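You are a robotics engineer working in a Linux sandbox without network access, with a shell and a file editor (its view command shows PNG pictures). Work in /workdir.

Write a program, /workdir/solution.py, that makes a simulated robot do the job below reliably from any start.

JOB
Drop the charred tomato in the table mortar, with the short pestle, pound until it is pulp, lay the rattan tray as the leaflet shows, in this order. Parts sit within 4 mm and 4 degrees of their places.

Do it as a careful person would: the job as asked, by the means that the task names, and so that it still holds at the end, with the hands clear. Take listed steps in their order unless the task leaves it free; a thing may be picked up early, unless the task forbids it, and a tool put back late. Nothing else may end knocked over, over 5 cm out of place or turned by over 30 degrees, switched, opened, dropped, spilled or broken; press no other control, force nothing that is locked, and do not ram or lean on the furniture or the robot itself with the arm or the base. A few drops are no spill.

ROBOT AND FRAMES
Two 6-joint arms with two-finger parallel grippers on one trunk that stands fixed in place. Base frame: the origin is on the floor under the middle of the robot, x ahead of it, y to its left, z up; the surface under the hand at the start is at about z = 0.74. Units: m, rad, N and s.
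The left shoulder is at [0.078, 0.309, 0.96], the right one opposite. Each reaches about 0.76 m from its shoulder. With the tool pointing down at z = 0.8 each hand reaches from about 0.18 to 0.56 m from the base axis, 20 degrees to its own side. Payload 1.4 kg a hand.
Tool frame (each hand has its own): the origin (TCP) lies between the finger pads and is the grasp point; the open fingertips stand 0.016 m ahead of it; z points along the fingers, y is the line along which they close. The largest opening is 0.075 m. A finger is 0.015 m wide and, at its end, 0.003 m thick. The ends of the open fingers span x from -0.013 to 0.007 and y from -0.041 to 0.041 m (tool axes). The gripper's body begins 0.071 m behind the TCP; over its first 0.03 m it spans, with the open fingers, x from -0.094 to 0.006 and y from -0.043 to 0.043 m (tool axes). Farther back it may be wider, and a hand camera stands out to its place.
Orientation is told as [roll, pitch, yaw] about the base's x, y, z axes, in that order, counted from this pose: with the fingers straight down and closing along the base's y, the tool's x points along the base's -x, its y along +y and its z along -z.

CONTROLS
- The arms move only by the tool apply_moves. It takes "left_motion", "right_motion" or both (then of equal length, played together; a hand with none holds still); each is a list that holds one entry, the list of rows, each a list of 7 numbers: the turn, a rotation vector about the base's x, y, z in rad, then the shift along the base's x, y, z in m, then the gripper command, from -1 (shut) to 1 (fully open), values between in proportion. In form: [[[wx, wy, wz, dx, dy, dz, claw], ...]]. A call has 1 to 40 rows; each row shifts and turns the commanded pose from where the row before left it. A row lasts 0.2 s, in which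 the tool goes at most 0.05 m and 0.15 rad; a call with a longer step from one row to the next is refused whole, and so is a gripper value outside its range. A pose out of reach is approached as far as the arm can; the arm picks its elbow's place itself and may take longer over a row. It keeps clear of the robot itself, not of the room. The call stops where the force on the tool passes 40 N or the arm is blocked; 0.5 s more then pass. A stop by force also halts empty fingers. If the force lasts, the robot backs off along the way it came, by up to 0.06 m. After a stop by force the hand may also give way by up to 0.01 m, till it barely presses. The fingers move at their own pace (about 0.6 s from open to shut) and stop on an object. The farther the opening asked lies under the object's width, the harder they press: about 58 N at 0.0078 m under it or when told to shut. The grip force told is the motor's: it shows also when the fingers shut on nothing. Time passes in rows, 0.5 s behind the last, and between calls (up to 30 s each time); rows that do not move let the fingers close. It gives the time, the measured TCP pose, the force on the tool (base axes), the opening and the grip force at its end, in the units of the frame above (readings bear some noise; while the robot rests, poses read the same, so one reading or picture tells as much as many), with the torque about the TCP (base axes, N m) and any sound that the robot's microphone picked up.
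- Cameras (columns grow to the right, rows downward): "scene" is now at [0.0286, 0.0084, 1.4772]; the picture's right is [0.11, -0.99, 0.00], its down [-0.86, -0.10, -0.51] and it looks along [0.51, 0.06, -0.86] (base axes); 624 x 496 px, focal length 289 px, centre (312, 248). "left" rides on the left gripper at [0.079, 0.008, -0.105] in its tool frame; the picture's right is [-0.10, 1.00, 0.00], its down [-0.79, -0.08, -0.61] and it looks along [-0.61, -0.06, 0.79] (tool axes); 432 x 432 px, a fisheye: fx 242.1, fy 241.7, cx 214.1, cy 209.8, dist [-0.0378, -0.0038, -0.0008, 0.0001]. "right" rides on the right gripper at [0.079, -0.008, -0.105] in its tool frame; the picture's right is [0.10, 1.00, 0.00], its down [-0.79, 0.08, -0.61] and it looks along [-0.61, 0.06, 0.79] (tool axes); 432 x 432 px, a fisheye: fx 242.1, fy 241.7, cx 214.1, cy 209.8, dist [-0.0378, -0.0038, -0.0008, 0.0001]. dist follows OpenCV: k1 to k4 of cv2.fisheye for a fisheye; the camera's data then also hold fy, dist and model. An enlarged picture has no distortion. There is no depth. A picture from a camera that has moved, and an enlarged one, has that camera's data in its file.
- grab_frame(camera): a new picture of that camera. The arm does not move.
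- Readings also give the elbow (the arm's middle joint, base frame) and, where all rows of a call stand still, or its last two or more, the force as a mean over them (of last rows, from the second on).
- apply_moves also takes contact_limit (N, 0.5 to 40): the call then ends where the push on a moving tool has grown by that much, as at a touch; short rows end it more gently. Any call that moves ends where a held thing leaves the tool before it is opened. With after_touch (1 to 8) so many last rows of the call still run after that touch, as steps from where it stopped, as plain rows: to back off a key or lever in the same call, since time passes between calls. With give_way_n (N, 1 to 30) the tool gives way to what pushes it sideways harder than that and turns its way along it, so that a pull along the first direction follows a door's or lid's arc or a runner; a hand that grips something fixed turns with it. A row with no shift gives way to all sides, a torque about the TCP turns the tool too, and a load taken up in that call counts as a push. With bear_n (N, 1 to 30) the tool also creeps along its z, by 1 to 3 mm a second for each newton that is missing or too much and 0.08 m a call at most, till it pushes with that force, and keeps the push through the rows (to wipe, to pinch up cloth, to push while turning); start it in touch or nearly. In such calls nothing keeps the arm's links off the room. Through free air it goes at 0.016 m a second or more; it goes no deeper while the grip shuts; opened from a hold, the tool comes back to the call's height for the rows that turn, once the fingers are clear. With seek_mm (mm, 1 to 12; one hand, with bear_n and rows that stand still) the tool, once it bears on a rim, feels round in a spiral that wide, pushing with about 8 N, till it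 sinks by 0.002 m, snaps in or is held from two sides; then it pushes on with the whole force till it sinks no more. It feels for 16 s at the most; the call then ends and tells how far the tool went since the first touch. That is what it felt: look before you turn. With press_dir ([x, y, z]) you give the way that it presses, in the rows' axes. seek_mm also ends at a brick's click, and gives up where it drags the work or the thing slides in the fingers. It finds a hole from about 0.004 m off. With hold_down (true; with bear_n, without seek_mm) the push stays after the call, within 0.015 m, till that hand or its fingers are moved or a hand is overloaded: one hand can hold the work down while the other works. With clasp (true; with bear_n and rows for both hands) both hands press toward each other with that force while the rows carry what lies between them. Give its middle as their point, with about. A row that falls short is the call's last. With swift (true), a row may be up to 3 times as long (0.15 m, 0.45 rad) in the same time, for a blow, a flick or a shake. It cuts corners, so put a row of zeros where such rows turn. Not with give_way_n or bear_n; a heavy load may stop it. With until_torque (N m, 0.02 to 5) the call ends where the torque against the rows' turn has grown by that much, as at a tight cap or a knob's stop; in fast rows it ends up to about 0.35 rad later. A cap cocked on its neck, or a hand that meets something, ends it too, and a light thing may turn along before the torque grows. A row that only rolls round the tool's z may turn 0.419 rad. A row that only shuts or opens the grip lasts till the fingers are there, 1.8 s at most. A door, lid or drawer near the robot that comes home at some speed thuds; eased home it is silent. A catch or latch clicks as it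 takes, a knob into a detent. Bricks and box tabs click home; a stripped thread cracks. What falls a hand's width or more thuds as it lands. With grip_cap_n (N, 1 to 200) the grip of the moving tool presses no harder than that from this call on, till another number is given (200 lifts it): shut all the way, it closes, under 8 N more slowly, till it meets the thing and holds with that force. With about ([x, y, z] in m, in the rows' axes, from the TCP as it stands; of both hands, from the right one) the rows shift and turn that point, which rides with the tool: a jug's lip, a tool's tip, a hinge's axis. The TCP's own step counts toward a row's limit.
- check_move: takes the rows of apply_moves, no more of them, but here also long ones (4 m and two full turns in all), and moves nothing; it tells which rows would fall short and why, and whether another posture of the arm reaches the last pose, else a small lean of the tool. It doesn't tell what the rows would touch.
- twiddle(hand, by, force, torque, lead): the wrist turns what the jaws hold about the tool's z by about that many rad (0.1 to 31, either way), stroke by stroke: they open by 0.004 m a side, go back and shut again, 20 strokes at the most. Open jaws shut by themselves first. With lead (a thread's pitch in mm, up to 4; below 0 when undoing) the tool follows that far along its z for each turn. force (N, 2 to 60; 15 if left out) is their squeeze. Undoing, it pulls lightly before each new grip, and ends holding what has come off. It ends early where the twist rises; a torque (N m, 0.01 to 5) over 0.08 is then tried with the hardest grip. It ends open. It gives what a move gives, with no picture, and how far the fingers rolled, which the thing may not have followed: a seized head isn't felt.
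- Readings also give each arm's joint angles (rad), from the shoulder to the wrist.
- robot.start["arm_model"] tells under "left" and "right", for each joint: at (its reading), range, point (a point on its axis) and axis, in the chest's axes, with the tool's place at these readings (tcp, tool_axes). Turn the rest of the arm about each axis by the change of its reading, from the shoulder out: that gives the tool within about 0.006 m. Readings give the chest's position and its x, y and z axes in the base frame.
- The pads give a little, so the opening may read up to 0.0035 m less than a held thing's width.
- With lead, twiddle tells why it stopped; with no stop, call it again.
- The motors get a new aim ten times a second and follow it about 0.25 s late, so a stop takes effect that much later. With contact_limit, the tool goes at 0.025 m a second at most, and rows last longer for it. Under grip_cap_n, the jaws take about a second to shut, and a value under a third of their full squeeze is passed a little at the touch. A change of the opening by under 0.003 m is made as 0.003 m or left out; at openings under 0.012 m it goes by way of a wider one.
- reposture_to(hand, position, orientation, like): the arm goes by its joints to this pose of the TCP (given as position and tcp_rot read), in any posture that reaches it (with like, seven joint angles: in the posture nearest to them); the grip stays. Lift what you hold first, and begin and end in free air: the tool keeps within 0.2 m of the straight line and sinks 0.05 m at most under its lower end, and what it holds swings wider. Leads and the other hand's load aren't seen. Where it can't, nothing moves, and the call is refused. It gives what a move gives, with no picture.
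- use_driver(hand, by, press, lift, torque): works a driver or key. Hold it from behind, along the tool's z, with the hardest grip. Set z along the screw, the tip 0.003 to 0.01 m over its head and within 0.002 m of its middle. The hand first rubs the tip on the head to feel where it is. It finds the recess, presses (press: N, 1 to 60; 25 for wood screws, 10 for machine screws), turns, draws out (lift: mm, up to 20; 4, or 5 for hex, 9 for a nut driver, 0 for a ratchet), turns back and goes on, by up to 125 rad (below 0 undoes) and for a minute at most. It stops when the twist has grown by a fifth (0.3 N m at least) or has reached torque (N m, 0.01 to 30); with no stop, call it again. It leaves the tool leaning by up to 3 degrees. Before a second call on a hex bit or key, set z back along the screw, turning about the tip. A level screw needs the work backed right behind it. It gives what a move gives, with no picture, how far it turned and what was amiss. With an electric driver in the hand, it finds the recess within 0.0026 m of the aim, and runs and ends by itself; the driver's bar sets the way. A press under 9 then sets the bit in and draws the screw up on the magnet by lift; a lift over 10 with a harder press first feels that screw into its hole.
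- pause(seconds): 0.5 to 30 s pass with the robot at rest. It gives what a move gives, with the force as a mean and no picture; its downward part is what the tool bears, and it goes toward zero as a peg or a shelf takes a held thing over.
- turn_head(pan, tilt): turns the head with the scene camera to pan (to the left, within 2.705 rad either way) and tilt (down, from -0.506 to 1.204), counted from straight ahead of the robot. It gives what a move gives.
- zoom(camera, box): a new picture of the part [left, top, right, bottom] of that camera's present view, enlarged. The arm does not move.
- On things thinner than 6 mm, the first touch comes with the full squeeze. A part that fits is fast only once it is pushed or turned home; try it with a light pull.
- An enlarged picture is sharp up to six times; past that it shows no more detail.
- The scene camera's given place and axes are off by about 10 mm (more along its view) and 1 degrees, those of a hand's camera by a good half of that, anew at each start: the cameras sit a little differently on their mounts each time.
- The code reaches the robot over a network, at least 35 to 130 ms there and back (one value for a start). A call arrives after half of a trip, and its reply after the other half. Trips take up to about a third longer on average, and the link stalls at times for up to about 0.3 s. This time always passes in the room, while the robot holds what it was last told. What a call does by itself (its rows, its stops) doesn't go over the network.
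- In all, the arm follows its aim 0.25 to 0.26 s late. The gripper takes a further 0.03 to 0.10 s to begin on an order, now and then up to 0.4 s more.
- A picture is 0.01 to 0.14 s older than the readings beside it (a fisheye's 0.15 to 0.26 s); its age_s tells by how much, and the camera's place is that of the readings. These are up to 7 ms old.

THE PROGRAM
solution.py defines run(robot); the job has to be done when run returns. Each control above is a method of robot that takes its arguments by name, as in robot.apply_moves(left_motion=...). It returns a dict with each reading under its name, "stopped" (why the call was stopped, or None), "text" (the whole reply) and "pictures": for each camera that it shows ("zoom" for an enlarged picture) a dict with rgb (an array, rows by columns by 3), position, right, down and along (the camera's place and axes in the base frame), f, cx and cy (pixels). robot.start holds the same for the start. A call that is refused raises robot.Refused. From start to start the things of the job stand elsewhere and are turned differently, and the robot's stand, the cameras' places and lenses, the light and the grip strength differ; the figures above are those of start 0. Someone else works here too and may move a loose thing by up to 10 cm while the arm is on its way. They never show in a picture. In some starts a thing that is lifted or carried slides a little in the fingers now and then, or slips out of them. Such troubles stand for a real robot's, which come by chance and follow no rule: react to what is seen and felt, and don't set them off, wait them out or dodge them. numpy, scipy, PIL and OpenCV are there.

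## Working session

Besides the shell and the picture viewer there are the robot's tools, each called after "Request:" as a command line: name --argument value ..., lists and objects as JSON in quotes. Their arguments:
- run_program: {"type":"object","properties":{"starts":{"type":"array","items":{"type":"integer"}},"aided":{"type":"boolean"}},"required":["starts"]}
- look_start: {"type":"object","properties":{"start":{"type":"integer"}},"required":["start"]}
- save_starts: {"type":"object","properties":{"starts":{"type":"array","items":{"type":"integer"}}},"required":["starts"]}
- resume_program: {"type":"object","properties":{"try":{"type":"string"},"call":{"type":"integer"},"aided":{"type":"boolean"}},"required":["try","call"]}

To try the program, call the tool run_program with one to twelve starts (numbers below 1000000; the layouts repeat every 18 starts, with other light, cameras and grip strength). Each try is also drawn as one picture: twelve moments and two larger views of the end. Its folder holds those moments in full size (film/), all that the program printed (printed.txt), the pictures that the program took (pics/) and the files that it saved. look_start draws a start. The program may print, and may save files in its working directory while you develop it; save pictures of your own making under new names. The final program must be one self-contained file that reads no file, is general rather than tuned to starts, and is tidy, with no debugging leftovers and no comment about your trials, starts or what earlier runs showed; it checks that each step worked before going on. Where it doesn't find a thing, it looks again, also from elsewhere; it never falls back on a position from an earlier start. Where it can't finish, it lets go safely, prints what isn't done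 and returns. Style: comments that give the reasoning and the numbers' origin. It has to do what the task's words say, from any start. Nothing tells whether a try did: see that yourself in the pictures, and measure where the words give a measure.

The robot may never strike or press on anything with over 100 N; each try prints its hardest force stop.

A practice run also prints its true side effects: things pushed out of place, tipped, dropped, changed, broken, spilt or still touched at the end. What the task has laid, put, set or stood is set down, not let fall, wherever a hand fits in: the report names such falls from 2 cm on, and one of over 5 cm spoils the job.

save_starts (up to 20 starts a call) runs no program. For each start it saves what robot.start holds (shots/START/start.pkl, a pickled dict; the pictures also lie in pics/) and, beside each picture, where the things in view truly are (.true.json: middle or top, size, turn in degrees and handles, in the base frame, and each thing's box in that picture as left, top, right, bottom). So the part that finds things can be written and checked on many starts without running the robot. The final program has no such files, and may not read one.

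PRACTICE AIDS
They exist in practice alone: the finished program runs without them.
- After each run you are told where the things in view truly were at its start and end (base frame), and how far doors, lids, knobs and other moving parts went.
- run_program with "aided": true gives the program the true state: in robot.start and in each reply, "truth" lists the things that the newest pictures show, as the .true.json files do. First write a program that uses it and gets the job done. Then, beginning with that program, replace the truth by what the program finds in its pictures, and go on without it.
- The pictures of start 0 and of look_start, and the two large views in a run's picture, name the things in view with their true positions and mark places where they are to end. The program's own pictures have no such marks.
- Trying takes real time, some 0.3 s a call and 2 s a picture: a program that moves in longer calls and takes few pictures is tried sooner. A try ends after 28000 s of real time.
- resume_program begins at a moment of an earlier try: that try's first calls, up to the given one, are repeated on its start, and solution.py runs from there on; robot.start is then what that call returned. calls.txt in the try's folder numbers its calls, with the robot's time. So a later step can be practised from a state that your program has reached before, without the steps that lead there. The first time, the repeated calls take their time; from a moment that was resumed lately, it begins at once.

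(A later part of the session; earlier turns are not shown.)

```bash
cd /workdir/dev; cat src/30_view.py src/40_fit.py
```

```text
# ---------------------------------------------------------------------------------------------
# Pictures
# ---------------------------------------------------------------------------------------------

def blur(image, width):
    return cv2.GaussianBlur(image, (0, 0), width)


def tones(rgb):
    """Log brightness, log red/green and log green/blue: shade changes only the first."""
    level = np.log(blur(rgb.astype(np.float32), 0.7) + 10)
    return np.dstack([level.mean(2), -np.diff(level, axis=2)])


def colour_cast(rgb):
    """A camera's cast.  Walls, floor, table and robot are grey, so it is the commonest hue."""
    hues = tones(rgb)[rgb.max(2) > 40][:, 1:]
    cast = np.median(hues, axis=0)
    for width in (0.2, 0.1, 0.05):
        cast = np.average(hues, axis=0, weights=(norm(hues - cast) < width) + 1e-9)
    return np.r_[0, cast].astype(np.float32)


def hue_gap(tone, kind):
    """How far the tones lie outside the material's hues."""
    low, high = np.float32(HUES[kind])
    return norm(tone[..., 1:] - tone[..., 1:].clip(low, high))


def sample(image, pixels):
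    """The image between its pixels.  OpenCV takes the places as a table of limited width."""
    flat = pixels.reshape(-1, 2).astype(np.float32)
    table = np.pad(flat, ((0, 512 - len(flat) % 512), (0, 0))).reshape(-1, 512, 2)
    values = cv2.remap(image, table, None, cv2.INTER_LINEAR, borderMode=cv2.BORDER_REPLICATE)
    channels = image.shape[2:]
    return values.reshape(-1, *channels)[:len(flat)].reshape(pixels.shape[:-1] + channels)


class View:
    """A picture with its camera's lens, position p and axes."""

    def __init__(self, picture, cast):
        self.rgb = picture["rgb"].astype(np.float32)
        self.tones = tones(self.rgb) - cast
        self.p = np.array(picture["position"], float)
        self.axes = rot(rotvec(np.column_stack([picture[k] for k in ("right", "down", "along")])))
        self.focal = np.array([picture["f"], picture.get("fy", picture["f"])])
        self.centre = np.array([picture["cx"], picture["cy"]]) - 0.5  # given from a pixel's edge
        self.fisheye = picture.get("dist")
        # The part of the picture that shows the room: no border, no black corners, no gripper.
        self.open = np.zeros(self.rgb.shape[:2], np.uint8)
        self.open[5:-5, 5:-5] = 1
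        if self.fisheye is not None:
            rows, columns = np.indices(self.open.shape)
            self.open[norm((np.dstack([columns, rows]) - self.centre) / self.focal) > 0.93] = 0

    def bend(self, angle):
        return angle * np.polyval([*self.fisheye[::-1], 1], angle * angle)

    def project(self, points):
        q = (points - self.p) @ self.axes
        if self.fisheye is None:
            return q[..., :2] / np.maximum(q[..., 2:], 1e-3) * self.focal + self.centre
        angle = np.minimum(np.arctan2(norm(q[..., :2]), q[..., 2]), 1.7)
        return unit(q[..., :2]) * self.bend(angle)[..., None] * self.focal + self.centre

    def rays(self, pixels):
        m = (pixels - self.centre) / self.focal
        if self.fisheye is not None:
            angle = bent = norm(m)
            for _ in range(6):
                angle = angle + bent - self.bend(angle)
            m = unit(m) * np.tan(np.clip(angle, 0, 1.5))[..., None]
        return unit(np.insert(m, 2, 1, axis=-1)) @ self.axes.T

    def on_level(self, pixels, z):
        rays = self.rays(pixels)
        return self.p + rays * (z - self.p[2]) / np.minimum(rays[..., 2:], -1e-3)

    def shows(self, pixels):
        return sample(self.open, pixels) > 0

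    def slopes(self, points):
        """How the pixels move with the points: one 2 x 3 matrix each."""
        shifted = self.project(points[:, None] + 1e-5 * np.eye(3))
        return (shifted - self.project(points)[:, None]).transpose(0, 2, 1) / 1e-5


# ---------------------------------------------------------------------------------------------
# Fitting outlines and the weave
# ---------------------------------------------------------------------------------------------

EDGE_WEIGHTS = np.float32([0.7, 2.5, 1.5])  # hue counts most, since shadows have edges too


def doubt(across, up, lean=1e-5, yaw=1e-5):
    """Standard deviations of a pose, in the base's axes."""
    return np.array([across, across, up, lean, lean, yaw])


KNOWN = doubt(0.8 * MM, 0.5 * MM, 0.02)  # as the scene camera has measured it; no shape is perfect
STANDING = doubt(0.02, 0.01 * MM)        # upright on a known floor, anywhere near
EDGE_NOISE, SWELL = 0.5, 0.2             # pixels, of one edge point and of a whole outline's width


def visible_outline(view, thing, others=()):
    """The outline's points that nothing hides, their pixels, and the normals in the picture."""
    points, tangents, outward = thing.outline(view.p)
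    pixels = view.project(points)
    normals = unit(view.project(points + 1e-5 * tangents) - pixels)[:, ::-1] * [-1, 1]
    normals *= np.sign(((view.project(points + 1e-5 * outward) - pixels) * normals).sum(1))[:, None]
    seen = view.shows(pixels)
    blockers = [thing] + [t for t in others if t is not thing]
    way = first_hit(blockers, view.p, view.rays((pixels + 1.5 * normals)[seen]))
    seen[seen] = way > norm(points[seen] - view.p) - 6 * MM
    return points[seen], pixels[seen], normals[seen]


def find_edges(view, kind, pixels, normals, reach):
    """The offset along each normal to the material's edge, and whether there is one."""
    steps = np.arange(-reach - 2, reach + 2.01, 0.5)
    sideways = np.arange(-2, 3)[:, None, None] * normals[:, ::-1] * [-1, 1]
    places = (pixels + sideways)[:, :, None] + normals[:, None] * steps[:, None]
    tone, rgb = sample(view.tones, places).mean(0), sample(view.rgb, places).mean(0)
    steps = steps[4:-4]
    inside, outside = (tone[:, :-8] + tone[:, 2:-6]) / 2, (tone[:, 8:] + tone[:, 6:-2]) / 2
    strength = norm((inside - outside) * EDGE_WEIGHTS)
    strength /= 1 + (hue_gap(tone[:, :-8], kind) / 0.2) ** 2
    best = (strength * np.exp(-0.5 * (steps / reach) ** 2)).argmax(1)
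    # Logarithms would drag a blurred edge to its dark side, so it is centred on plain values.
    weight = norm(rgb[:, 2:-6] - rgb[:, 6:-2]) ** 3 * (abs(steps - steps[best, None]) < 1.6)
    offsets = (weight * steps).sum(1) / (weight.sum(1) + 1e-9)
    return offsets, strength[np.arange(len(best)), best] > 0.1


def support(view, thing, others=()):
    """The share of the thing's visible outline that the picture bears out."""
    points, pixels, normals = visible_outline(view, thing, others)
    if len(points) < 10:
        return 0.0
    # The tomato is no true solid of revolution: its radius varies by 2.5 mm either way.
    slack = (3 if thing.kind == "tomato" else 0.4) * MM
    allowed = 0.7 + slack * view.focal[0] / norm(thing.middle - view.p)
    offsets, found = find_edges(view, thing.kind, pixels, normals, np.ceil(allowed + 2))
    return np.mean(found & (abs(offsets) < allowed))


def cover(view, thing, others=()):
    """The share of the thing's visible surface that has its material's hue."""
    points = thing.p + thing.shape.skin(150) @ thing.axes.T
    points += 0.15 * (thing.middle - points)
    pixels, rays = view.project(points), unit(points - view.p)
    hidden = first_hit([t for t in others if t is not thing], view.p, rays)
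    seen = view.shows(pixels) & (thing.hit(view.p, rays) < hidden)
    matching = hue_gap(sample(view.tones, pixels[seen]), thing.kind) == 0
    if thing.kind == "mortar":  # its shaded side is too dark to have a hue
        matching |= sample(view.rgb, pixels[seen]).max(1) < 25
    return matching.sum() / max(seen.sum(), 10)


def likeness(view, thing, others=()):
    """From 0 to 1.  Up to half of the tomato's skin is charred and has no telling hue."""
    coloured = 0.5 if thing.kind == "tomato" else 0.9
    return min(support(view, thing, others), cover(view, thing, others) / coloured)


def fit(views, doubts, others=(), reaches=(6, 3, 2), camera=None, marks=None):
    """Shifts things, and the camera if wanted, till the outlines lie on the pictures' edges.

    views share one camera pose.  doubts maps each thing to how well its pose is known.  others
    only hide.  camera is (pivot, doubt).  marks are (points, pixels) known in the first view.
    Returns the covariance of the camera's shift and turn about the pivot.
    """
    pivot, camera_doubt = camera or (views[0].p, doubt(1e-6, 1e-6, 1e-6, 1e-6))
    # Light and background make an outline seem a little wider or narrower.  That is a seventh
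    # unknown for each thing, lest it be taken for a change of distance.
    prior = np.concatenate([np.r_[d, SWELL] for d in (camera_doubt, *doubts.values())]) ** -2.0
    total, information = np.zeros(len(prior)), np.diag(prior)

    def equations(pull, points, k=None, thing=None):
        rows = np.zeros((len(points), len(prior)))
        rows[:, :6] = -np.hstack([pull, np.cross(points - pivot, pull)])
        if thing is not None:
            rows[:, 7 * k:7 * k + 6] = np.hstack([pull, np.cross(points - thing.hinge, pull)])
            rows[:, 7 * k + 6] = 1
        return rows

    for reach in reaches:
        rows, gaps, weights = [], [], []
        for view in views:
            for k, thing in enumerate(doubts, 1):
                points, pixels, normals = visible_outline(view, thing, {*doubts, *others})
                if len(points) == 0:
                    continue
                offsets, found = find_edges(view, thing.kind, pixels, normals, reach)
                pull = (normals[:, None] @ view.slopes(points))[:, 0]
                rows.append(equations(pull, points, k, thing))
                gaps.append(offsets)
                # Points nearer together than 20 pixels share their errors.
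                spacing = thing.shape.step * view.focal[0] / norm(points - view.p)
                weights.append(found * np.minimum(1, spacing / 20))
        if marks is not None:
            points, pixels = marks
            rows.append(equations(views[0].slopes(points).reshape(-1, 3), points.repeat(2, 0)))
            gaps.append((pixels - views[0].project(points)).ravel())
            weights.append(np.full(pixels.size, 2.0))
        if not rows:
            break
        rows, gaps, weights = np.vstack(rows), np.concatenate(gaps), np.concatenate(weights)
        step = np.zeros(len(prior))
        # Edges that disagree with the rest lose their weight by and by.
        for scale in np.array([4, 1, 0.5, 0.3, 0.3, 0.3]) * reach:
            weighted = rows.T * (weights / EDGE_NOISE ** 2 / (1 + ((gaps - rows @ step) / scale) ** 2))
            information = weighted @ rows + np.diag(prior)
            step = np.linalg.solve(information, weighted @ gaps - prior * total)
        step[6::7] = 0
        total += step
        for view in views:
            view.p = pivot + step[:3] + rot(step[3:6]) @ (view.p - pivot)
            view.axes = rot(step[3:6]) @ view.axes
        for thing, change in zip(doubts, step.reshape(-1, 7)[1:, :6]):
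            thing.p = thing.hinge + change[:3] + rot(change[3:]) @ (thing.p - thing.hinge)
            thing.axes = rot(change[3:]) @ thing.axes
    return np.linalg.inv(information)[:6, :6]


def likely_places(view, kind, feet, others=(), axes=np.eye(3), count=6):
    """Of the candidate foot positions, those where colour and edges best suggest such a thing."""
    shape = SHAPES[kind]
    matching = (hue_gap(view.tones, kind) == 0) * view.open
    feet = feet[view.shows(view.project(feet + axes[:, 2] * shape.height / 2))]
    skin = shape.skin(12)
    skin = (skin + 0.25 * (UP * shape.height / 2 - skin)) @ axes.T
    colour = sample(matching, view.project(feet[:, None] + skin)).mean(1)
    feet, colour = feet[colour > 0.3], colour[colour > 0.3]
    for other in others:
        apart = other.distance(feet[:, None] + skin).min(1) > -MM
        feet, colour = feet[apart], colour[apart]
    smooth = blur(view.tones * EDGE_WEIGHTS, 1.5)
    score = np.zeros(len(feet))
    # An outline hardly changes within 6 cm, so one serves for all candidates in such a cell.
    cells = np.floor(feet[:, :2] / 0.06) @ [1, 1000]
    for cell in np.unique(cells):
        group = np.flatnonzero(cells == cell)
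        thing = Thing(kind, feet[group].mean(0), axes)
        points, _, normals = visible_outline(view, thing)
        every = len(points) // 50 + 1
        pixels, normals = view.project(feet[group, None] + points[::every] - thing.p), normals[::every]
        contrast = norm(sample(smooth, pixels - 2 * normals) - sample(smooth, pixels + 2 * normals))
        score[group] = np.minimum(contrast, 0.5).sum(1) / max(len(normals), 20) * colour[group]
    places = []
    while len(places) < count and score.max(initial=0) > 0:
        places.append(feet[score.argmax()])
        score[norm(feet - places[-1]) < 0.6 * shape.radius] = 0
    return places


def candidates(view, kind, feet, others=(), pose_doubt=STANDING, axes=np.eye(3), count=5):
    """Things of this kind fitted at the likeliest of the feet.  Most of them won't be real."""
    things = [Thing(kind, p, axes) for p in likely_places(view, kind, feet, others, axes, count)]
    for thing in things:
        fit([view], {thing: pose_doubt}, others)
    return things


class Weave:
    """The rattan tray's floor seen from above: a pattern in which a camera can place itself."""
    GRAIN, PATCH, HALF = 0.7 * MM, 14, 300  # a pixel; half a patch and half the map in pixels

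    def __init__(self, view, tray, things):
        across = np.arange(-self.HALF, self.HALF) * self.GRAIN
        self.tray, self.grid = tray, lattice(across, across, [TRAY_FLOOR]).reshape(len(across), -1, 3)
        self.pattern, self.mask = self.flatten(view, things)
        spots = lattice(*[np.arange(-200, 201, 20)] * 2)
        self.spots = spots[norm(spots) * self.GRAIN < 0.148] + self.HALF

    def flatten(self, view, things):
        """The floor as a map, and where it shows.  Only fine detail is kept, which shade spares."""
        floor = self.tray.p + self.grid @ self.tray.axes.T
        pixels, coarse = view.project(floor), floor[2::5, 2::5] - view.p
        way = first_hit(things, view.p, unit(coarse).reshape(-1, 3)).reshape(len(coarse), -1)
        free = np.float32(way > norm(coarse) - MM).repeat(5, 0).repeat(5, 1)
        mask = cv2.erode(free * view.shows(pixels), np.ones((5, 5)))
        grey = np.log(sample(view.rgb[..., :2].mean(2), pixels) + 10)
        shade = blur(grey * mask, 4) / (blur(mask, 4) + 1e-6)
        return (blur(grey, 0.9) - shade).clip(-0.2, 0.2) * mask, mask

    def marks(self, view, things, reach):
        """Points of the floor and their pixels, looked for within reach; None if too few."""
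        reach, half = int(reach / self.GRAIN), self.PATCH
        pattern, mask = self.flatten(view, things)
        sums = ((pattern, self.pattern), (pattern ** 2, self.mask), (mask, self.pattern ** 2),
                (mask, self.mask))
        enough, pairs = 0.4 * (2 * half + 1) ** 2, []

        def window(image, spot, size):
            return image[spot[0] - size:spot[0] + size + 1, spot[1] - size:spot[1] + size + 1]

        for spot in self.spots:
            if (window(mask, spot, half) * window(self.mask, spot, half)).sum() < enough:
                continue
            product, here, there, shared = (
                cv2.matchTemplate(window(a, spot, half + reach), window(b, spot, half), cv2.TM_CCORR)
                for a, b in sums)
            match = product / np.sqrt(abs(here * there) + 1e-6) * np.minimum(1, shared / enough)
            i, j = np.unravel_index(match.argmax(), match.shape)
            if match[i, j] > 0.55 and 0 < min(i, j) and max(i, j) < 2 * reach:
                peak = [k + (a - c) / (2 * (a - 2 * b + c) - 1e-9) for k, (a, b, c) in
                        ((i, match[i - 1:i + 2, j]), (j, match[i, j - 1:j + 2]))]
                point = self.grid[tuple(spot)]
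                pairs.append((point, point + np.r_[np.subtract(peak, reach), 0] * self.GRAIN))
        if len(pairs) < 8:
            return None
        points, found = self.tray.p + np.array(pairs).transpose(1, 0, 2) @ self.tray.axes.T
        # The weave nearly repeats, so only matches that agree on one plane are kept.
        agree = np.ravel(cv2.findHomography(points[:, :2], found[:, :2], cv2.RANSAC, MM)[1]) == 1
        return (points[agree], view.project(found[agree])) if agree.sum() >= 8 else None
```

```bash
cd /workdir/dev; cat src/50_table.py src/60_gripper.py
```

```text
# ---------------------------------------------------------------------------------------------
# The table as the scene camera sees it
# ---------------------------------------------------------------------------------------------

# What there is to find.  Tall things come first, so that what they hide is allowed for.
STOCK = {"mortar": 1, "cup": 1, "pestle": 1, "basket": 3, "lid": 3, "rice ball": 3,
         "tomato": 1, "aubergine": 3}
ROUND = ("tomato", "aubergine", "rice ball")    # their outlines tell nothing of a lean
PERCHED = np.radians(3.5)


class Table:
    def __init__(self, robot):
        self.robot = robot
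        self.cast = colour_cast(robot.start["pictures"]["scene"]["rgb"])
        self.camera = View(robot.start["pictures"]["scene"], self.cast)
        self.things, self.mats, self.stock = [], [], dict(STOCK)
        self.tray, self.weave, self.lost = Thing("tray", [0, 0, TABLE]), None, []

    def all(self, kind):
        return [t for t in self.things if t.kind == kind]

    def picture(self, middle=None, radius=None):
        """The whole view, or an enlargement of a ball round middle, with the fitted camera pose."""
        if middle is None:
            picture = self.robot.grab_frame(camera="scene")["pictures"]["scene"]
        else:
            half = radius * self.camera.focal[0] / ((middle - self.camera.p) @ self.camera.axes[:, 2])
            limit = np.array(self.camera.open.shape[::-1]) - half
            centre = self.camera.project(middle).clip(half, limit)
            box = np.r_[centre - half, centre + half].tolist()
            picture = self.robot.zoom(camera="scene", box=box)["pictures"]["zoom"]
        view = View(picture, self.cast)
        view.p, view.axes = self.camera.p, self.camera.axes
        return view

    def places(self, kind):
        """Where things of this kind belong, the farthest first, so that none is in another's way."""
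        vessel, height = SEATS[kind]
        offsets = RINGS.get(kind, [np.zeros(3)])
        places = [Place(t, offset + height * UP) for t in self.all(vessel) for offset in offsets]
        return sorted(places, key=lambda place: -place.p[0])

    def inside_mats(self, points):
        """How far within a mat's edge the points lie."""
        return np.max([np.full(points.shape[:-1], -1.0)]
                      + [depth_within(mat, points) for mat in self.mats], axis=0)

    def ground(self, points):
        """The points dropped onto the table, a mat or the tray."""
        z = TABLE + MAT_FLOOR * (self.inside_mats(points) > 0)
        on_tray = norm(points[..., :2] - self.tray.p[:2]) < self.tray.shape.radius - 0.012
        return np.insert(points[..., :2], 2, np.where(on_tray, TABLE + TRAY_FLOOR, z), axis=-1)

    def find_tray(self):
        """Finds the tray and the mats in the whole view, and returns an enlargement of the tray."""
        feet = lattice(np.arange(0.2, 0.8, 0.008), np.arange(-0.4, 0.4, 0.008), [TABLE])
        for _ in range(3):
            whole = self.picture()
            found = candidates(whole, "tray", feet, pose_doubt=doubt(0.03, 0.03))
            tray = max(found, key=lambda t: likeness(whole, t), default=None)
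            if found and likeness(whole, tray) > 0.45:
                break
        else:
            raise Setback("the rattan tray is not to be seen")
        self.tray.p = whole.on_level(whole.project(tray.p), TABLE)
        green = (hue_gap(whole.tones, "mat") == 0).astype(np.uint8)
        green = cv2.morphologyEx(green, cv2.MORPH_CLOSE, np.ones((3, 3), np.uint8))
        self.mats = []
        for contour in cv2.findContours(green, cv2.RETR_EXTERNAL, cv2.CHAIN_APPROX_NONE)[0]:
            edge = whole.on_level(contour[:, 0], TABLE + 1.5 * MAT_FLOOR)
            box = cv2.minAreaRect(edge[:, :2].astype(np.float32))
            if min(box[1]) > 0.18 and norm(box[0] - tray.p[:2]) < 0.55:
                self.mats.append(cv2.convexHull(cv2.boxPoints(box))[:, 0].astype(float))
        return self.tray_picture()

    def read_tray(self, view):
        """Takes the weave, and the tray's turn from its rings, which are redder than the floor."""
        def redness(yaw):
            return sample(red, view.project(self.tray.p + rings @ turn("z", -yaw))).mean()

        circle = heading(np.linspace(0, 2 * np.pi, 60, endpoint=False))
        rings = np.vstack([RINGS[kind][:, None] + (SHAPES[kind].radius + 4.5 * MM) * circle
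                           for kind in ("basket", "aubergine")]) + (TRAY_FLOOR + 3 * MM) * UP
        red = blur(view.tones[..., 1].clip(0.28, 0.42), 1.5)
        rough = max(np.radians(np.arange(-60, 60)), key=redness)
        self.tray.axes = turn("z", max(rough + np.radians(np.arange(-1, 1, 0.1)), key=redness))
        self.weave = Weave(view, self.tray, self.things)

    def footing(self, kind, points):
        """The points dropped to where a thing of this kind would stand, in its vessel if need be."""
        feet = self.ground(points)
        for place in self.places(kind) if kind in SEATS else ():
            feet[norm((feet - place.p)[..., :2]) < 0.015, 2] = place.p[2]
        return feet

    def feet(self, view, kind):
        """Where in this view a thing of this kind could stand, on a 4 mm grid."""
        feet = self.tray.p + lattice(np.arange(-0.35, 0.3, 0.004), np.arange(-0.7, 0.7, 0.004), [0])
        return self.footing(kind, feet[view.shows(view.project(feet + 0.03 * UP))])

    def missing(self):
        return [kind for kind, count in self.stock.items() if len(self.all(kind)) < count]

    def search(self, views):
        for kind in self.missing():
            found = [(view, thing) for view in views
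                     for thing in candidates(view, kind, self.feet(view, kind), self.things)]
            while found and kind in self.missing():
                view, best = max(found, key=lambda pair: likeness(*pair, self.things))
                if likeness(view, best, self.things) < 0.6:
                    break
                self.enter(best)
                found = [(v, t) for v, t in found if norm(t.p - best.p) > 1.5 * t.shape.radius]

    def enter(self, found):
        """Lists a thing.  If one like it was lost, it is that one, which plans may refer to."""
        thing = min((t for t in self.lost if t.kind == found.kind),
                    key=lambda t: norm(t.p - found.p), default=found)
        thing.p, thing.axes = found.p, found.axes
        self.things.append(thing)
        self.lost = [t for t in self.lost if t is not thing]

    def lose(self, thing):
        self.things.remove(thing)
        self.lost.append(thing)

    def tray_picture(self):
        return self.picture(self.tray.p + 0.085 * UP, 0.18)

    def mat_pictures(self):
        return [self.picture(np.r_[mat.mean(0), TABLE + 0.03], 0.19) for mat in self.mats]

    def survey(self):
        """The first look: finds everything, and the scene camera's own errors.

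        The parts are of known size and stand level, so what they seem to lean or float is the
        camera's error.  The tray tells it roughly, all parts together finely.
        """
        views, self.things = [self.find_tray()], [self.tray]
        for reaches in ((12, 6, 3, 2), (2, 2)):
            fit(views, {t: STANDING for t in self.things if t.kind != "tomato"}, reaches=reaches,
                camera=(self.tray.p, doubt(1e-6, 0.02, 0.02)))
            self.camera.p, self.camera.axes = views[0].p, views[0].axes
            if len(views) == 1:
                views = [self.find_tray()] + self.mat_pictures()
                fit(views[:1], {self.tray: STANDING})
                self.search(views[1:])
        self.read_tray(views[0])

    def track_tray(self):
        """Follows the tray by its weave, or finds it anew if it has gone far.  Gives its picture."""
        tray, view = self.tray, self.tray_picture()
        marks = self.weave.marks(view, self.things, 8 * MM)
        if marks is None or len(marks[0]) < 25:
            view = self.find_tray()
            fit([view], {tray: STANDING}, self.things)
            self.read_tray(view)
            return view
        was, now = marks[0], view.on_level(marks[1], tray.p[2] + TRAY_FLOOR)
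        a, b = was - was.mean(0), now - now.mean(0)
        twist = turn("z", np.arctan2(np.cross(a, b)[:, 2].sum(), (a * b).sum()))
        tray.p, tray.axes = now.mean(0) + twist @ (tray.p - was.mean(0)), twist @ tray.axes
        return view

    def redness(self, mortar):
        """How bright in red the darkest quarter of the mortar's contents is."""
        view = self.picture(mortar.middle, 0.15)
        points = lattice(*[np.arange(-0.026, 0.027, 0.002)] * 2, [0.035])
        points = mortar.p + points[norm(points[:, :2]) < 0.026]
        seen = mortar.hit(view.p, unit(points - view.p)) > norm(points - view.p)
        return np.percentile(sample(view.rgb[..., 0], view.project(points[seen])), 25)

    def measure(self, view, thing):
        """Corrects a thing's pose.  False if it is no longer there."""
        others = [t for t in self.things if t is not thing]
        shown, whole = (len(visible_outline(view, thing, hiding)[0]) for hiding in (others, ()))
        if shown < 15 or any(t.kind == "lid" and norm((t.p - thing.p)[:2]) < 0.015 for t in others):
            return True
        seen = Thing(thing.kind, self.footing(thing.kind, thing.middle))
        fit([view], {seen: doubt(3 * MM, 0.01 * MM)}, others, (8, 5, 3, 2))
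        # A part that has caught on a ring or a rim leans by 5 degrees or more, whereas one that
        # stands flat never seems to lean by more than 3.
        if thing.kind not in ROUND:
            leaning = seen.copy()
            fit([view], {leaning: doubt(3 * MM, 3 * MM, 0.1)}, others, (8, 5, 3, 2))
            if leaning.lean > PERCHED and support(view, leaning, others) > support(view, seen, others) + 0.1:
                seen = leaning
                seen.p = view.on_level(view.project(seen.p), self.footing(seen.kind, seen.p)[2]
                                       + seen.shape.profile[1, 0] * np.sin(seen.lean))
        if likeness(view, seen, others) > 0.45:
            thing.p, thing.axes = seen.p, seen.axes
            return True
        return shown < 0.7 * whole and cover(view, thing, others) > 0.5

    def review(self, held=()):
        """Measures every part again, and looks for those that are no longer where they were."""
        views = [self.track_tray()] + self.mat_pictures()
        for thing in [t for t in self.things[1:] if t not in held]:
            view = max(views, key=lambda v: len(visible_outline(v, thing)[0]))
            if not view.shows(view.project(thing.middle)):
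                view = self.picture(thing.middle, 0.15)
                views.append(view)
            if not self.measure(view, thing):
                self.lose(thing)
        self.search(views)
        for side in (1, -1):
            if self.missing():
                self.search([self.picture(self.tray.p + [-0.03, 0.35 * side, 0], 0.3)])


def depth_within(polygon, points):
    """How far the points lie inside a convex polygon whose corners run anticlockwise."""
    inward = unit(np.roll(polygon, -1, 0) - polygon)[:, ::-1] * [-1, 1]
    return (points[..., :2] @ inward.T - (polygon * inward).sum(1)).min(-1)


# ---------------------------------------------------------------------------------------------
# The gripper, in the tool frame: from its stated sizes and its outline in the hand camera.
# Tables are in mm, and a finger's y counts from its pad outward.
# ---------------------------------------------------------------------------------------------

FULL_OPENING = 0.075
FINGER_SKYLINE = MM * np.array([(-55.7, 2.5, -40), (-7.4, -0.7, 13.1), (4.2, 0.1, 16.7),
                                (6.3, 3.0, 15.2), (4.8, 3.4, 7.9), (6, 13.7, -30)])
FINGER_HULL = MM * np.array([(7, 0, 14), (7, 4, 14), (2, 0, 17), (2, 4, 17), (-7, 0, 14),
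                             (-55, 0, -38), (-80, 0, -72), (7, 0, -72), (7, 21, -72),
                             (3, 19, -35), (-30, 30, -50), (-30, 32, -72), (-10, 32, -90)])
PALM = MM * np.array([-50, 0, -35])  # the camera sees only the gripper's body below this point


def gripper_spheres(opening):
    """Spheres that fill the gripper: centres, radii, and the room that each should be given."""
    spheres = []
    for z in (14.5, 10, 5, 0, -6, -13, -21, -30, -42, -58):
        radius = np.interp(z, [-45, -30, 8, 16], [22, 13.7, 3.4, 3]) / 2
        back = np.interp(z, [-71, -40, 13], [-85, -56, -7.4])
        y = opening / MM / 2 + radius
        spheres += [(x, side * y, z, radius, 2 + radius / 3) for side in (1, -1)
                    for x in np.linspace(back + radius, 6 - radius, 4)]
    spheres += [(x, y, -87, 18, 7) for x in (-78, -44, -10) for y in (-32, 0, 32)]    # palm
    spheres += [(-44, 0, -125, 34, 7), (-44, 0, -170, 45, 7)]                         # motor, wrist
    spheres += [(15, 0, -135, 15, 7), (50, 0, -128, 15, 7), (88, 0, -117, 25, 7)]     # camera
    spheres = np.array(spheres) * MM
    return spheres[:, :3], spheres[:, 3], spheres[:, 4]


def gaps(points, things):
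    """How far each point is from the table and the things."""
    gap = points[..., 2] - TABLE - MAT_FLOOR
    flat = points.reshape(-1, 3)
    low, high = flat.min(0), flat.max(0)
    for solid in (solid for thing in things for solid in thing.solids()):
        if norm(solid.middle - solid.middle.clip(low, high)) < solid.size + 0.06:
            gap = np.minimum(gap, solid.distance(points))
    return gap


def carried_along(points, p, axes):
    """Points of the tool frame at each of the tool's poses."""
    return p[..., None, :] + points @ np.swapaxes(axes, -1, -2)


def mask_gripper(view, opening):
    """Strikes the gripper from a view that is posed in the tool frame."""
    for side in (1, -1):
        corners = (FINGER_HULL + [0, opening / 2, 0]) * [1, side, 1]
        hull = cv2.convexHull(np.round(view.project(corners)).astype(np.int32))
        cv2.fillPoly(view.open, [hull], 0)
        cv2.polylines(view.open, [hull], True, 0, 9)
    view.open[int(view.project(PALM)[1]):] = 0


def find_mount(views, opening):
    """Where the camera sits on the tool, from the dark fingers' edges in its pictures.

    The views are posed at the nominal mount.  Their mean blurs away what is behind the fingers.
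    """
    view = views[0]
    light = blur(np.mean([v.rgb.max(2) for v in views], 0), 0.6)
    along = np.r_[np.linspace(0.05, 0.95, 14), 1.5, 2.4, 2.5, 2.6, 3.5, np.linspace(4.05, 4.95, 14)]
    sides = np.diff(FINGER_SKYLINE, axis=0)[along.astype(int)]
    points = FINGER_SKYLINE[along.astype(int)] + sides * (along % 1)[:, None] + [0, opening / 2, 0]
    points, sides = np.vstack([points, points * [1, -1, 1]]), np.vstack([sides, sides * [-1, 1, -1]])
    normals = unit(view.project(points + 1e-3 * sides) - view.project(points))[:, ::-1] * [1, -1]

    slope = np.dstack(np.gradient(blur(np.log(light + 10), 1.5))[::-1])
    shifts = MM * lattice(np.arange(-16, 17), np.arange(-16, 17), np.arange(-33, 34, 3)) @ view.axes.T
    rise = (sample(slope, view.project(points - shifts[:, None])) * normals).sum(2)
    start, axes = view.p, view.axes
    spread = np.array([0.006, 0.006, 0.006, 0.007, 0.007, 0.007])

    def pixels(change):
        view.p, view.axes = start + change[:3], rot(change[3:]) @ axes
        return view.project(points)

    def misfit(change, edges):
        off = ((pixels(change) - edges) * normals).sum(1) / 0.3
        return np.r_[np.sign(off) * np.sqrt(2 * np.log1p(off ** 2 / 2)), change / spread]

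    change = np.r_[shifts[rise.clip(-0.02, 0.06).sum(1).argmax()], 0, 0, 0]
    for reach in (5, 3, 2):
        steps, at = np.arange(-reach - 1, reach + 1.01, 0.25), pixels(change)
        levels = sample(light, at[:, None] + normals[:, None] * steps[:, None])
        jump, steps = levels[:, 8:] - levels[:, :-8], steps[4:-4]
        best = steps[(jump / (levels[:, :-8] + 10)).argmax(1)]
        weight = np.maximum(jump, 0) ** 3 * (abs(steps - best[:, None]) < 1.6) + 1e-9
        edges = at + normals * (weight @ steps / weight.sum(1))[:, None]
        change = least_squares(misfit, change, x_scale=spread, args=(edges,)).x
    pixels(change)
    return view.p, view.axes
```

```bash
cd /workdir/dev; cat src/70_arm.py
```

```text
# ---------------------------------------------------------------------------------------------
# An arm: where its tool truly is, and how to get it somewhere
# ---------------------------------------------------------------------------------------------

# What lies between the readings and the true pose: the joints' zeros (6), their give per N m
# (6), shift and tilt of the shoulder (6), shift and turn of the tool (6).  Usual value and spread.
USUAL_ERRORS = np.r_[np.zeros(6), 0, 0.0007, 0.001, 0.003, 0, 0, np.zeros(12)]
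ERROR_SPREAD = np.r_[[0.04] * 6, [0.001] * 6, [0.015] * 3, [0.012] * 3, [0.002] * 3, [0.007] * 3]
PLAY = doubt(0.8 * MM, 0.8 * MM, 0.003, 0.003)  # backlash, which no fixed model explains
NO_LEFTOVER = np.zeros(3), np.eye(3)
SAG = 0.012     # at long reach, friction may leave the tool this much lower than elsewhere


class Arm:
    def __init__(self, robot, table, hand):
        self.robot, self.table, self.hand = robot, table, hand
        self.reading = robot.start
        self.aim = p, axes = self.read_pose()
        self.opening = FULL_OPENING
        picture = robot.start["pictures"][hand]
        self.cast = colour_cast(picture["rgb"])
        view = View(picture, self.cast)
        self.mount = (view.p - p) @ axes, axes.T @ view.axes
        self.errors, self.sightings, self.calibrated = USUAL_ERRORS, [], False
        self.leftover = NO_LEFTOVER     # of the last sighting, beyond the model
        self.load = self.hold = None    # the thing held, and its pose in the tool frame
        self.origin = None              # the place it was taken from, and the tool's axes there
        self.tried = []                 # poses in which a pick went wrong

    # --- where the tool is ---

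    def read(self, name):
        return np.array(self.reading[f"{self.hand}_{name}"])

    def read_pose(self):
        roll, pitch, yaw = self.read("tcp_rot")
        return self.read("position"), turn("z", yaw) @ turn("y", pitch) @ turn("x", roll) @ DOWN

    def joints(self):
        return inverse(self.hand, *self.read_pose())

    def modelled_pose(self, q, errors):
        zeros, give, stand, tool = errors.reshape(4, 6)
        p, axes = forward(self.hand, q + zeros + give * gravity_torque(self.hand, q))[:2]
        p = p + apply(axes, tool[:3]) - shoulder(self.hand)
        return (shoulder(self.hand) + stand[:3] + apply(rot(stand[3:]), p),
                rot(stand[3:]) @ axes @ rot(tool[3:]))

    def pose(self):
        """The tool's true position and axes."""
        p, axes = self.modelled_pose(self.joints(), self.errors)
        return p + self.leftover[0], self.leftover[1] @ axes

    def solve(self, p, axes):
        """The joint readings at which the tool truly has this pose."""
        zeros, give, stand, tool = self.errors.reshape(4, 6)
        axes = rot(-stand[3:]) @ self.leftover[1].T @ axes @ rot(-tool[3:])
        p = apply(rot(-stand[3:]), p - self.leftover[0] - stand[:3] - shoulder(self.hand))
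        q = inverse(self.hand, p + shoulder(self.hand) - apply(axes, tool[:3]), axes) - zeros
        return q - give * gravity_torque(self.hand, q)

    def obstacles(self):
        return [t for t in self.table.things if t is not self.load]

    def take_up(self, thing):
        p, axes = self.pose()
        self.load, self.hold = thing, Thing(thing.kind, (thing.p - p) @ axes, axes.T @ thing.axes)

    def holds_load(self):
        return self.load is not None and self.read("grip_width") > 0.3 * GRASPS[self.load.kind].width

    def follow_load(self):
        if self.load is not None:
            p, axes = self.pose()
            self.load.p, self.load.axes = p + axes @ self.hold.p, axes @ self.hold.axes

    # --- looking ---

    def picture(self):
        """A hand picture, posed in the tool frame."""
        view = View(self.robot.grab_frame(camera=self.hand)["pictures"][self.hand], self.cast)
        view.p, view.axes = self.mount
        return view

    def locate(self, view, q):
        """Finds the tool's true pose in its picture, taken at these joint readings."""
        def tool_pose():
            seen = view.axes @ self.mount[1].T
            return view.p - seen @ self.mount[0], seen

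        p, axes = self.modelled_pose(q, self.errors)
        p, axes = p + self.leftover[0], self.leftover[1] @ axes
        view.p, view.axes = p + axes @ self.mount[0], axes @ self.mount[1]
        if not self.calibrated:
            marks = self.table.weave.marks(view, self.table.things, 0.05)
            if marks is None:
                return
            fit([view], {}, reaches=(20, 6, 3), camera=(p, doubt(0.05, 0.05, 0.25, 0.25)), marks=marks)
        marks = self.table.weave.marks(view, self.table.things, 6 * MM)
        nearby = {t.copy(): KNOWN for t in self.obstacles()
                  if t.kind != "tomato" and norm(t.middle - view.p) < 0.35 + t.size}
        hiding = [t for t in self.table.things if t is self.load or t.kind == "tomato"]
        spread = fit([view], nearby, hiding, (10, 5, 3, 2), (tool_pose()[0], 1.5 * PLAY), marks)
        p, axes = tool_pose()
        # The mortar's weight bends the arm in a way that the model leaves out.
        if self.load is None or self.load.kind != "mortar":
            weight = np.linalg.inv(np.linalg.cholesky(spread + np.diag(PLAY ** 2)))
            self.sightings.append((q, p, axes, weight))
            self.refit()
        modelled = self.modelled_pose(q, self.errors)
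        self.leftover = p - modelled[0], axes @ modelled[1].T
        self.follow_load()

    def refit(self):
        q, seen_p, seen_axes, weights = map(np.array, zip(*self.sightings))

        def misfit(errors):
            p, axes = self.modelled_pose(q, errors)
            twist = np.cross(axes, seen_axes, axis=1).sum(2) / 2
            off = apply(weights, np.hstack([seen_p - p, twist])).ravel()
            return np.r_[off / (1 + (off / 3) ** 2) ** 0.25, (errors - USUAL_ERRORS) / ERROR_SPREAD]

        self.errors = least_squares(misfit, self.errors, x_scale=ERROR_SPREAD, ftol=1e-4).x

    def look(self, fresh=False):
        """Takes a hand picture, and from it the pose of the tool and of what it holds."""
        view = self.picture()
        mask_gripper(view, self.read("grip_width"))
        self.locate(view, self.joints())
        if self.load is not None:
            self.check_hold(view, fresh)
        return view

    def check_hold(self, view, fresh):
        """Measures how the load lies in the fingers.

        A fresh grip always shifts it a little.  Later it seldom slides, and the tray's rings can
        pass for its edge, so then a new pose has to explain the picture clearly better.
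        """
        others, lean = self.obstacles(), 0.002 if self.load.kind in ROUND else 0.1
        poses = [self.load, self.load.copy(), self.load.copy()]
        for held, reaches in zip(poses[1:], ((4, 3, 2), (16, 10, 6, 3, 2))):
            held.held_at = self.pose()[0]
            fit([view], {held: doubt(1.5 * MM, 3 * MM, lean, lean)}, others, reaches)
        scores = np.array([support(view, held, others) for held in poses])
        best = poses[np.argmax(scores + [-1 if fresh else 0.2, 0.03, 0])]
        self.load.p, self.load.axes = best.p, best.axes
        self.take_up(self.load)

    def calibrate(self):
        """Looks at the weave from several sides, high enough for the readings' errors not to matter."""
        tray, shots = self.table.tray.p, []
        toward = np.arctan2(*(tray - shoulder(self.hand))[1::-1])
        for back, swing, tilt in ((0.05, 0, 0.25), (0.09, 0.9, 0.3), (0.12, 0, 0.55), (0.09, -0.7, 0.3)):
            axes = tool_axes(toward + swing, tilt)
            self.travel(self.within_reach(tray + 0.22 * UP - back * heading(toward), axes), axes)
            shots.append((self.picture(), self.joints()))
        self.mount = find_mount([view for view, _ in shots], self.read("grip_width"))
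        for view, q in shots:
            view.p, view.axes = self.mount
            mask_gripper(view, self.read("grip_width"))
            self.locate(view, q)
        if len(self.sightings) < 3:
            raise Setback(f"the {self.hand} hand's camera does not find the tray's weave")
        self.calibrated = True

    # --- moving ---

    def play(self, rows, **options):
        """Runs rows of (turn, shift) at the present opening.  Rows that are too long are split."""
        claw, limit = 2 * self.opening / FULL_OPENING - 1, 3 if options.get("swift") else 1
        parts = [int(max(norm(row[:3]) / 0.148, norm(row[3:]) / 0.049) / limit) + 1 for row in rows]
        rows = [[*map(float, row / n), float(claw)] for row, n in zip(rows, parts) for _ in range(n)]
        for first in range(0, len(rows), 40):
            motion = rows[first:first + 40]
            self.reading = self.robot.apply_moves(**{f"{self.hand}_motion": [motion]}, **options)
            for row in motion:
                self.aim = self.aim[0] + row[3:6], rot(row[:3]) @ self.aim[1]
            self.follow_load()
            # After a stop or a shortfall the robot counts on from where the tool has got to.
            if self.reading["stopped"] or "out of reach" in self.reading["text"]:
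                self.aim = self.read_pose()
                raise Setback(self.reading["stopped"] or f"the {self.hand} arm fell short")
        if self.load is not None and not self.holds_load():
            raise Setback(f"the {self.load.kind} is not between the fingers")

    def follow(self, path, rest=1, **options):
        """Aims the joints along a path."""
        rows, (p, axes) = [], self.aim
        for next_p, next_axes in zip(*forward(self.hand, path)[:2]):
            rows.append(np.r_[rotvec(next_axes @ axes.T), next_p - p])
            p, axes = next_p, next_axes
        self.play(rows + [np.zeros(6)] * rest, **options)

    def nudge(self, shift, twist=np.zeros(3), **options):
        self.play([np.r_[twist, shift], np.zeros(6)], **options)

    def grip(self, opening, rows=3, **options):
        self.opening = opening
        self.play([np.zeros(6)] * rows, **options)

    def within_reach(self, p, axes):
        """The positions, each drawn toward the shoulder as far as the joints need."""
        inward = unit((shoulder(self.hand) - p) * [1, 1, 0])
        options = p + np.multiply.outer(np.arange(0, 0.2, 0.002), inward)
        q = self.solve(options, axes)
        reached = (q[..., 2] > JOINT_MIN[2]) & (q[..., 3] < JOINT_MAX[3])
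        return p + 0.002 * reached.argmax(0)[..., None] * inward

    def route(self, start, goal):
        """A joint path up, across and down that leaves good room, and the room all along it."""
        centres, radii, _ = gripper_spheres(max(self.opening, self.read("grip_width")))
        wanted = 3 * SAG
        if self.load is not None:
            skin = self.hold.p + self.hold.shape.skin(200) @ self.hold.axes.T
            centres, radii = np.vstack([centres, skin]), np.r_[radii, np.zeros(len(skin))]
            wanted += SAG * (self.load.kind == "mortar")
        best, least = None, np.inf
        for bow, height in lattice((0, 0.08, -0.08),
                                   np.arange(min(start[0][2], goal[0][2], 1.05), 1.06, 0.015)):
            cost = 10 * height + 5 * abs(bow)
            if cost > least:
                continue
            raised = [(np.r_[p[:2], max(p[2], height)], axes) for p, axes in (start, goal)]
            legs = leg(start, raised[0]), leg(*raised, bow), leg(raised[1], goal)
            p, axes = (np.concatenate(part) for part in zip(*legs))
            # Behind the parts stands the leaflet, so no detour leads farther out than the ends.
            if p[:, 0].max() > max(start[0][0], goal[0][0]) + 0.01:
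                continue
            p = self.within_reach(p, axes)
            path = self.solve(p, axes)
            room = (gaps(carried_along(centres, p, axes), self.obstacles()) - radii).min(1)
            cost += (np.maximum(0, 1 - room[1:] / wanted) ** 2 * norm(np.diff(p, axis=0))).sum() / 0.005
            if cost < least and all(r.min() > min(0, r[0]) - give for r, give in
                                    ((joint_room(path), 0.02), (room, MM))):
                best, least = (path, room), cost
        if best is None:
            raise Setback(f"the {self.hand} arm has no clear way")
        return best

    def travel(self, p, axes):
        """Goes to a pose in free air.  It slows down where room is scarce, since it cuts corners."""
        if self.load is None or self.load.kind != "mortar":
            self.leftover = NO_LEFTOVER
        path, room = self.route(self.pose(), (p, axes))
        self.follow(paced(self.hand, path, np.clip(0.7 * room[1:], 0.012, 0.04)), rest=2)

    def glide(self, p, axes, pace=0.015):
        """A straight move, aimed beyond the goal by as much as the joints now trail their aim."""
        trail = inverse(self.hand, *self.aim) - self.joints()
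        self.follow(paced(self.hand, self.solve(*leg(self.pose(), (p, axes))), pace) + trail)

    def settle(self, p, axes, across, up, point=np.zeros(3)):
        """Nudges the aim till a point of the tool frame is where this pose would have it.

        Every nudge scatters by 0.7 mm sideways and up to 3 mm in height.  So a small error is
        only partly made good, lest the arm hunt, and the tolerances widen by and by.
        """
        for count in range(12):
            now_p, now_axes = self.pose()
            off, twist = p + axes @ point - now_p - now_axes @ point, rotvec(axes @ now_axes.T)
            if max(norm(off[:2]) / across, abs(off[2]) / up, norm(twist) / 0.025) < 1 + count / 10:
                return
            off -= off.clip(-3 * MM, 3 * MM) * [0.15, 0.15, 0.4]
            self.nudge(off - np.cross(0.7 * twist, now_axes @ point), 0.7 * twist)

    def lower(self, goal):
        """Lowers the load's foot to goal, keeping it in line.  Tells how far above that it stops.

        The arm pushes with about 0.5 N for each millimetre that it lags, so it gives up at 6 N.
        """
        lag = 0
        while (off := goal - self.load.p)[2] < -0.8 * MM and lag < 12 * MM:
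            step, before = min(6 * MM, 1.5 * MM - off[2]), self.load.p[2]
            self.nudge(np.r_[0.7 * off[:2], -step])
            lag += step - (before - self.load.p[2])
        return -off[2]

    def relax(self):
        """Takes the strain out of the arm but for a slight push down, or it would spring when freed."""
        p, axes = self.read_pose()
        row = np.r_[rotvec(axes @ self.aim[1].T), p - 2 * MM * UP - self.aim[0]]
        if norm(row[3:]) > 5 * MM:
            self.play([row / 3] * 3 + [np.zeros(6)])

    def rest_pose(self):
        """Beside the shoulder, out of the scene camera's view of the table; a load stays upright."""
        azimuth = 0.4 * SIDE[self.hand]
        axes = tool_axes(azimuth, 0.25) if self.load is None else swung(self.pose()[1], azimuth)
        return np.array([0.25, 0.46 * SIDE[self.hand], 1.03 if self.load is None else 0.98]), axes

    def park(self):
        if norm(self.pose()[0] - self.rest_pose()[0]) > 0.04:
            self.travel(*self.rest_pose())


def azimuth_of(axes):
    return np.arctan2(-axes[0, 1], axes[1, 1])


def swung(axes, azimuth):
    """The tool's axes turned about the vertical to this azimuth."""
    return turn("z", azimuth - azimuth_of(axes)) @ axes


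def leg(start, goal, bow=0.0):
    """Poses about a centimetre apart from start to goal, on a line that bulges sideways by bow.

    The turn about the vertical goes by the front, as the wrist must, even if that is longer.
    """
    shift, swing = goal[0] - start[0], azimuth_of(goal[1]) - azimuth_of(start[1])
    rest = rotvec(turn("z", -swing) @ goal[1] @ start[1].T)
    shares = np.linspace(0, 1, 2 + int(max(norm(shift) / 0.012, np.hypot(swing, norm(rest)) / 0.06)))
    bulge = np.outer(np.sin(np.pi * shares), bow * unit(np.cross(UP, shift)))
    return (start[0] + np.outer(shares, shift) + bulge,
            np.array([turn("z", s * swing) @ rot(s * rest) @ start[1] for s in shares]))


def paced(hand, path, pace):
    """A joint path cut into rows, eased at both ends, in which the tool goes at most pace.

    A nearly straight elbow lags far behind the other joints unless it is moved slowly.
    """
    steps, bend = abs(np.diff(path, axis=0)), np.maximum(path[1:, 2] - STRAIGHT_ELBOW, 0.2)
    rows = np.max([norm(np.diff(forward(hand, path)[0], axis=0)) / pace, steps.max(1) / 0.12,
                   steps[:, 2] / (0.15 * bend)], axis=0)
    clock = np.r_[0, np.cumsum(rows + 1e-9)]
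    ticks = np.cumsum(np.r_[0.4, np.ones(int(clock[-1] + 0.2)), 0.4])
    return np.column_stack([np.interp(ticks / ticks[-1], clock / clock[-1], q) for q in path.T])
```

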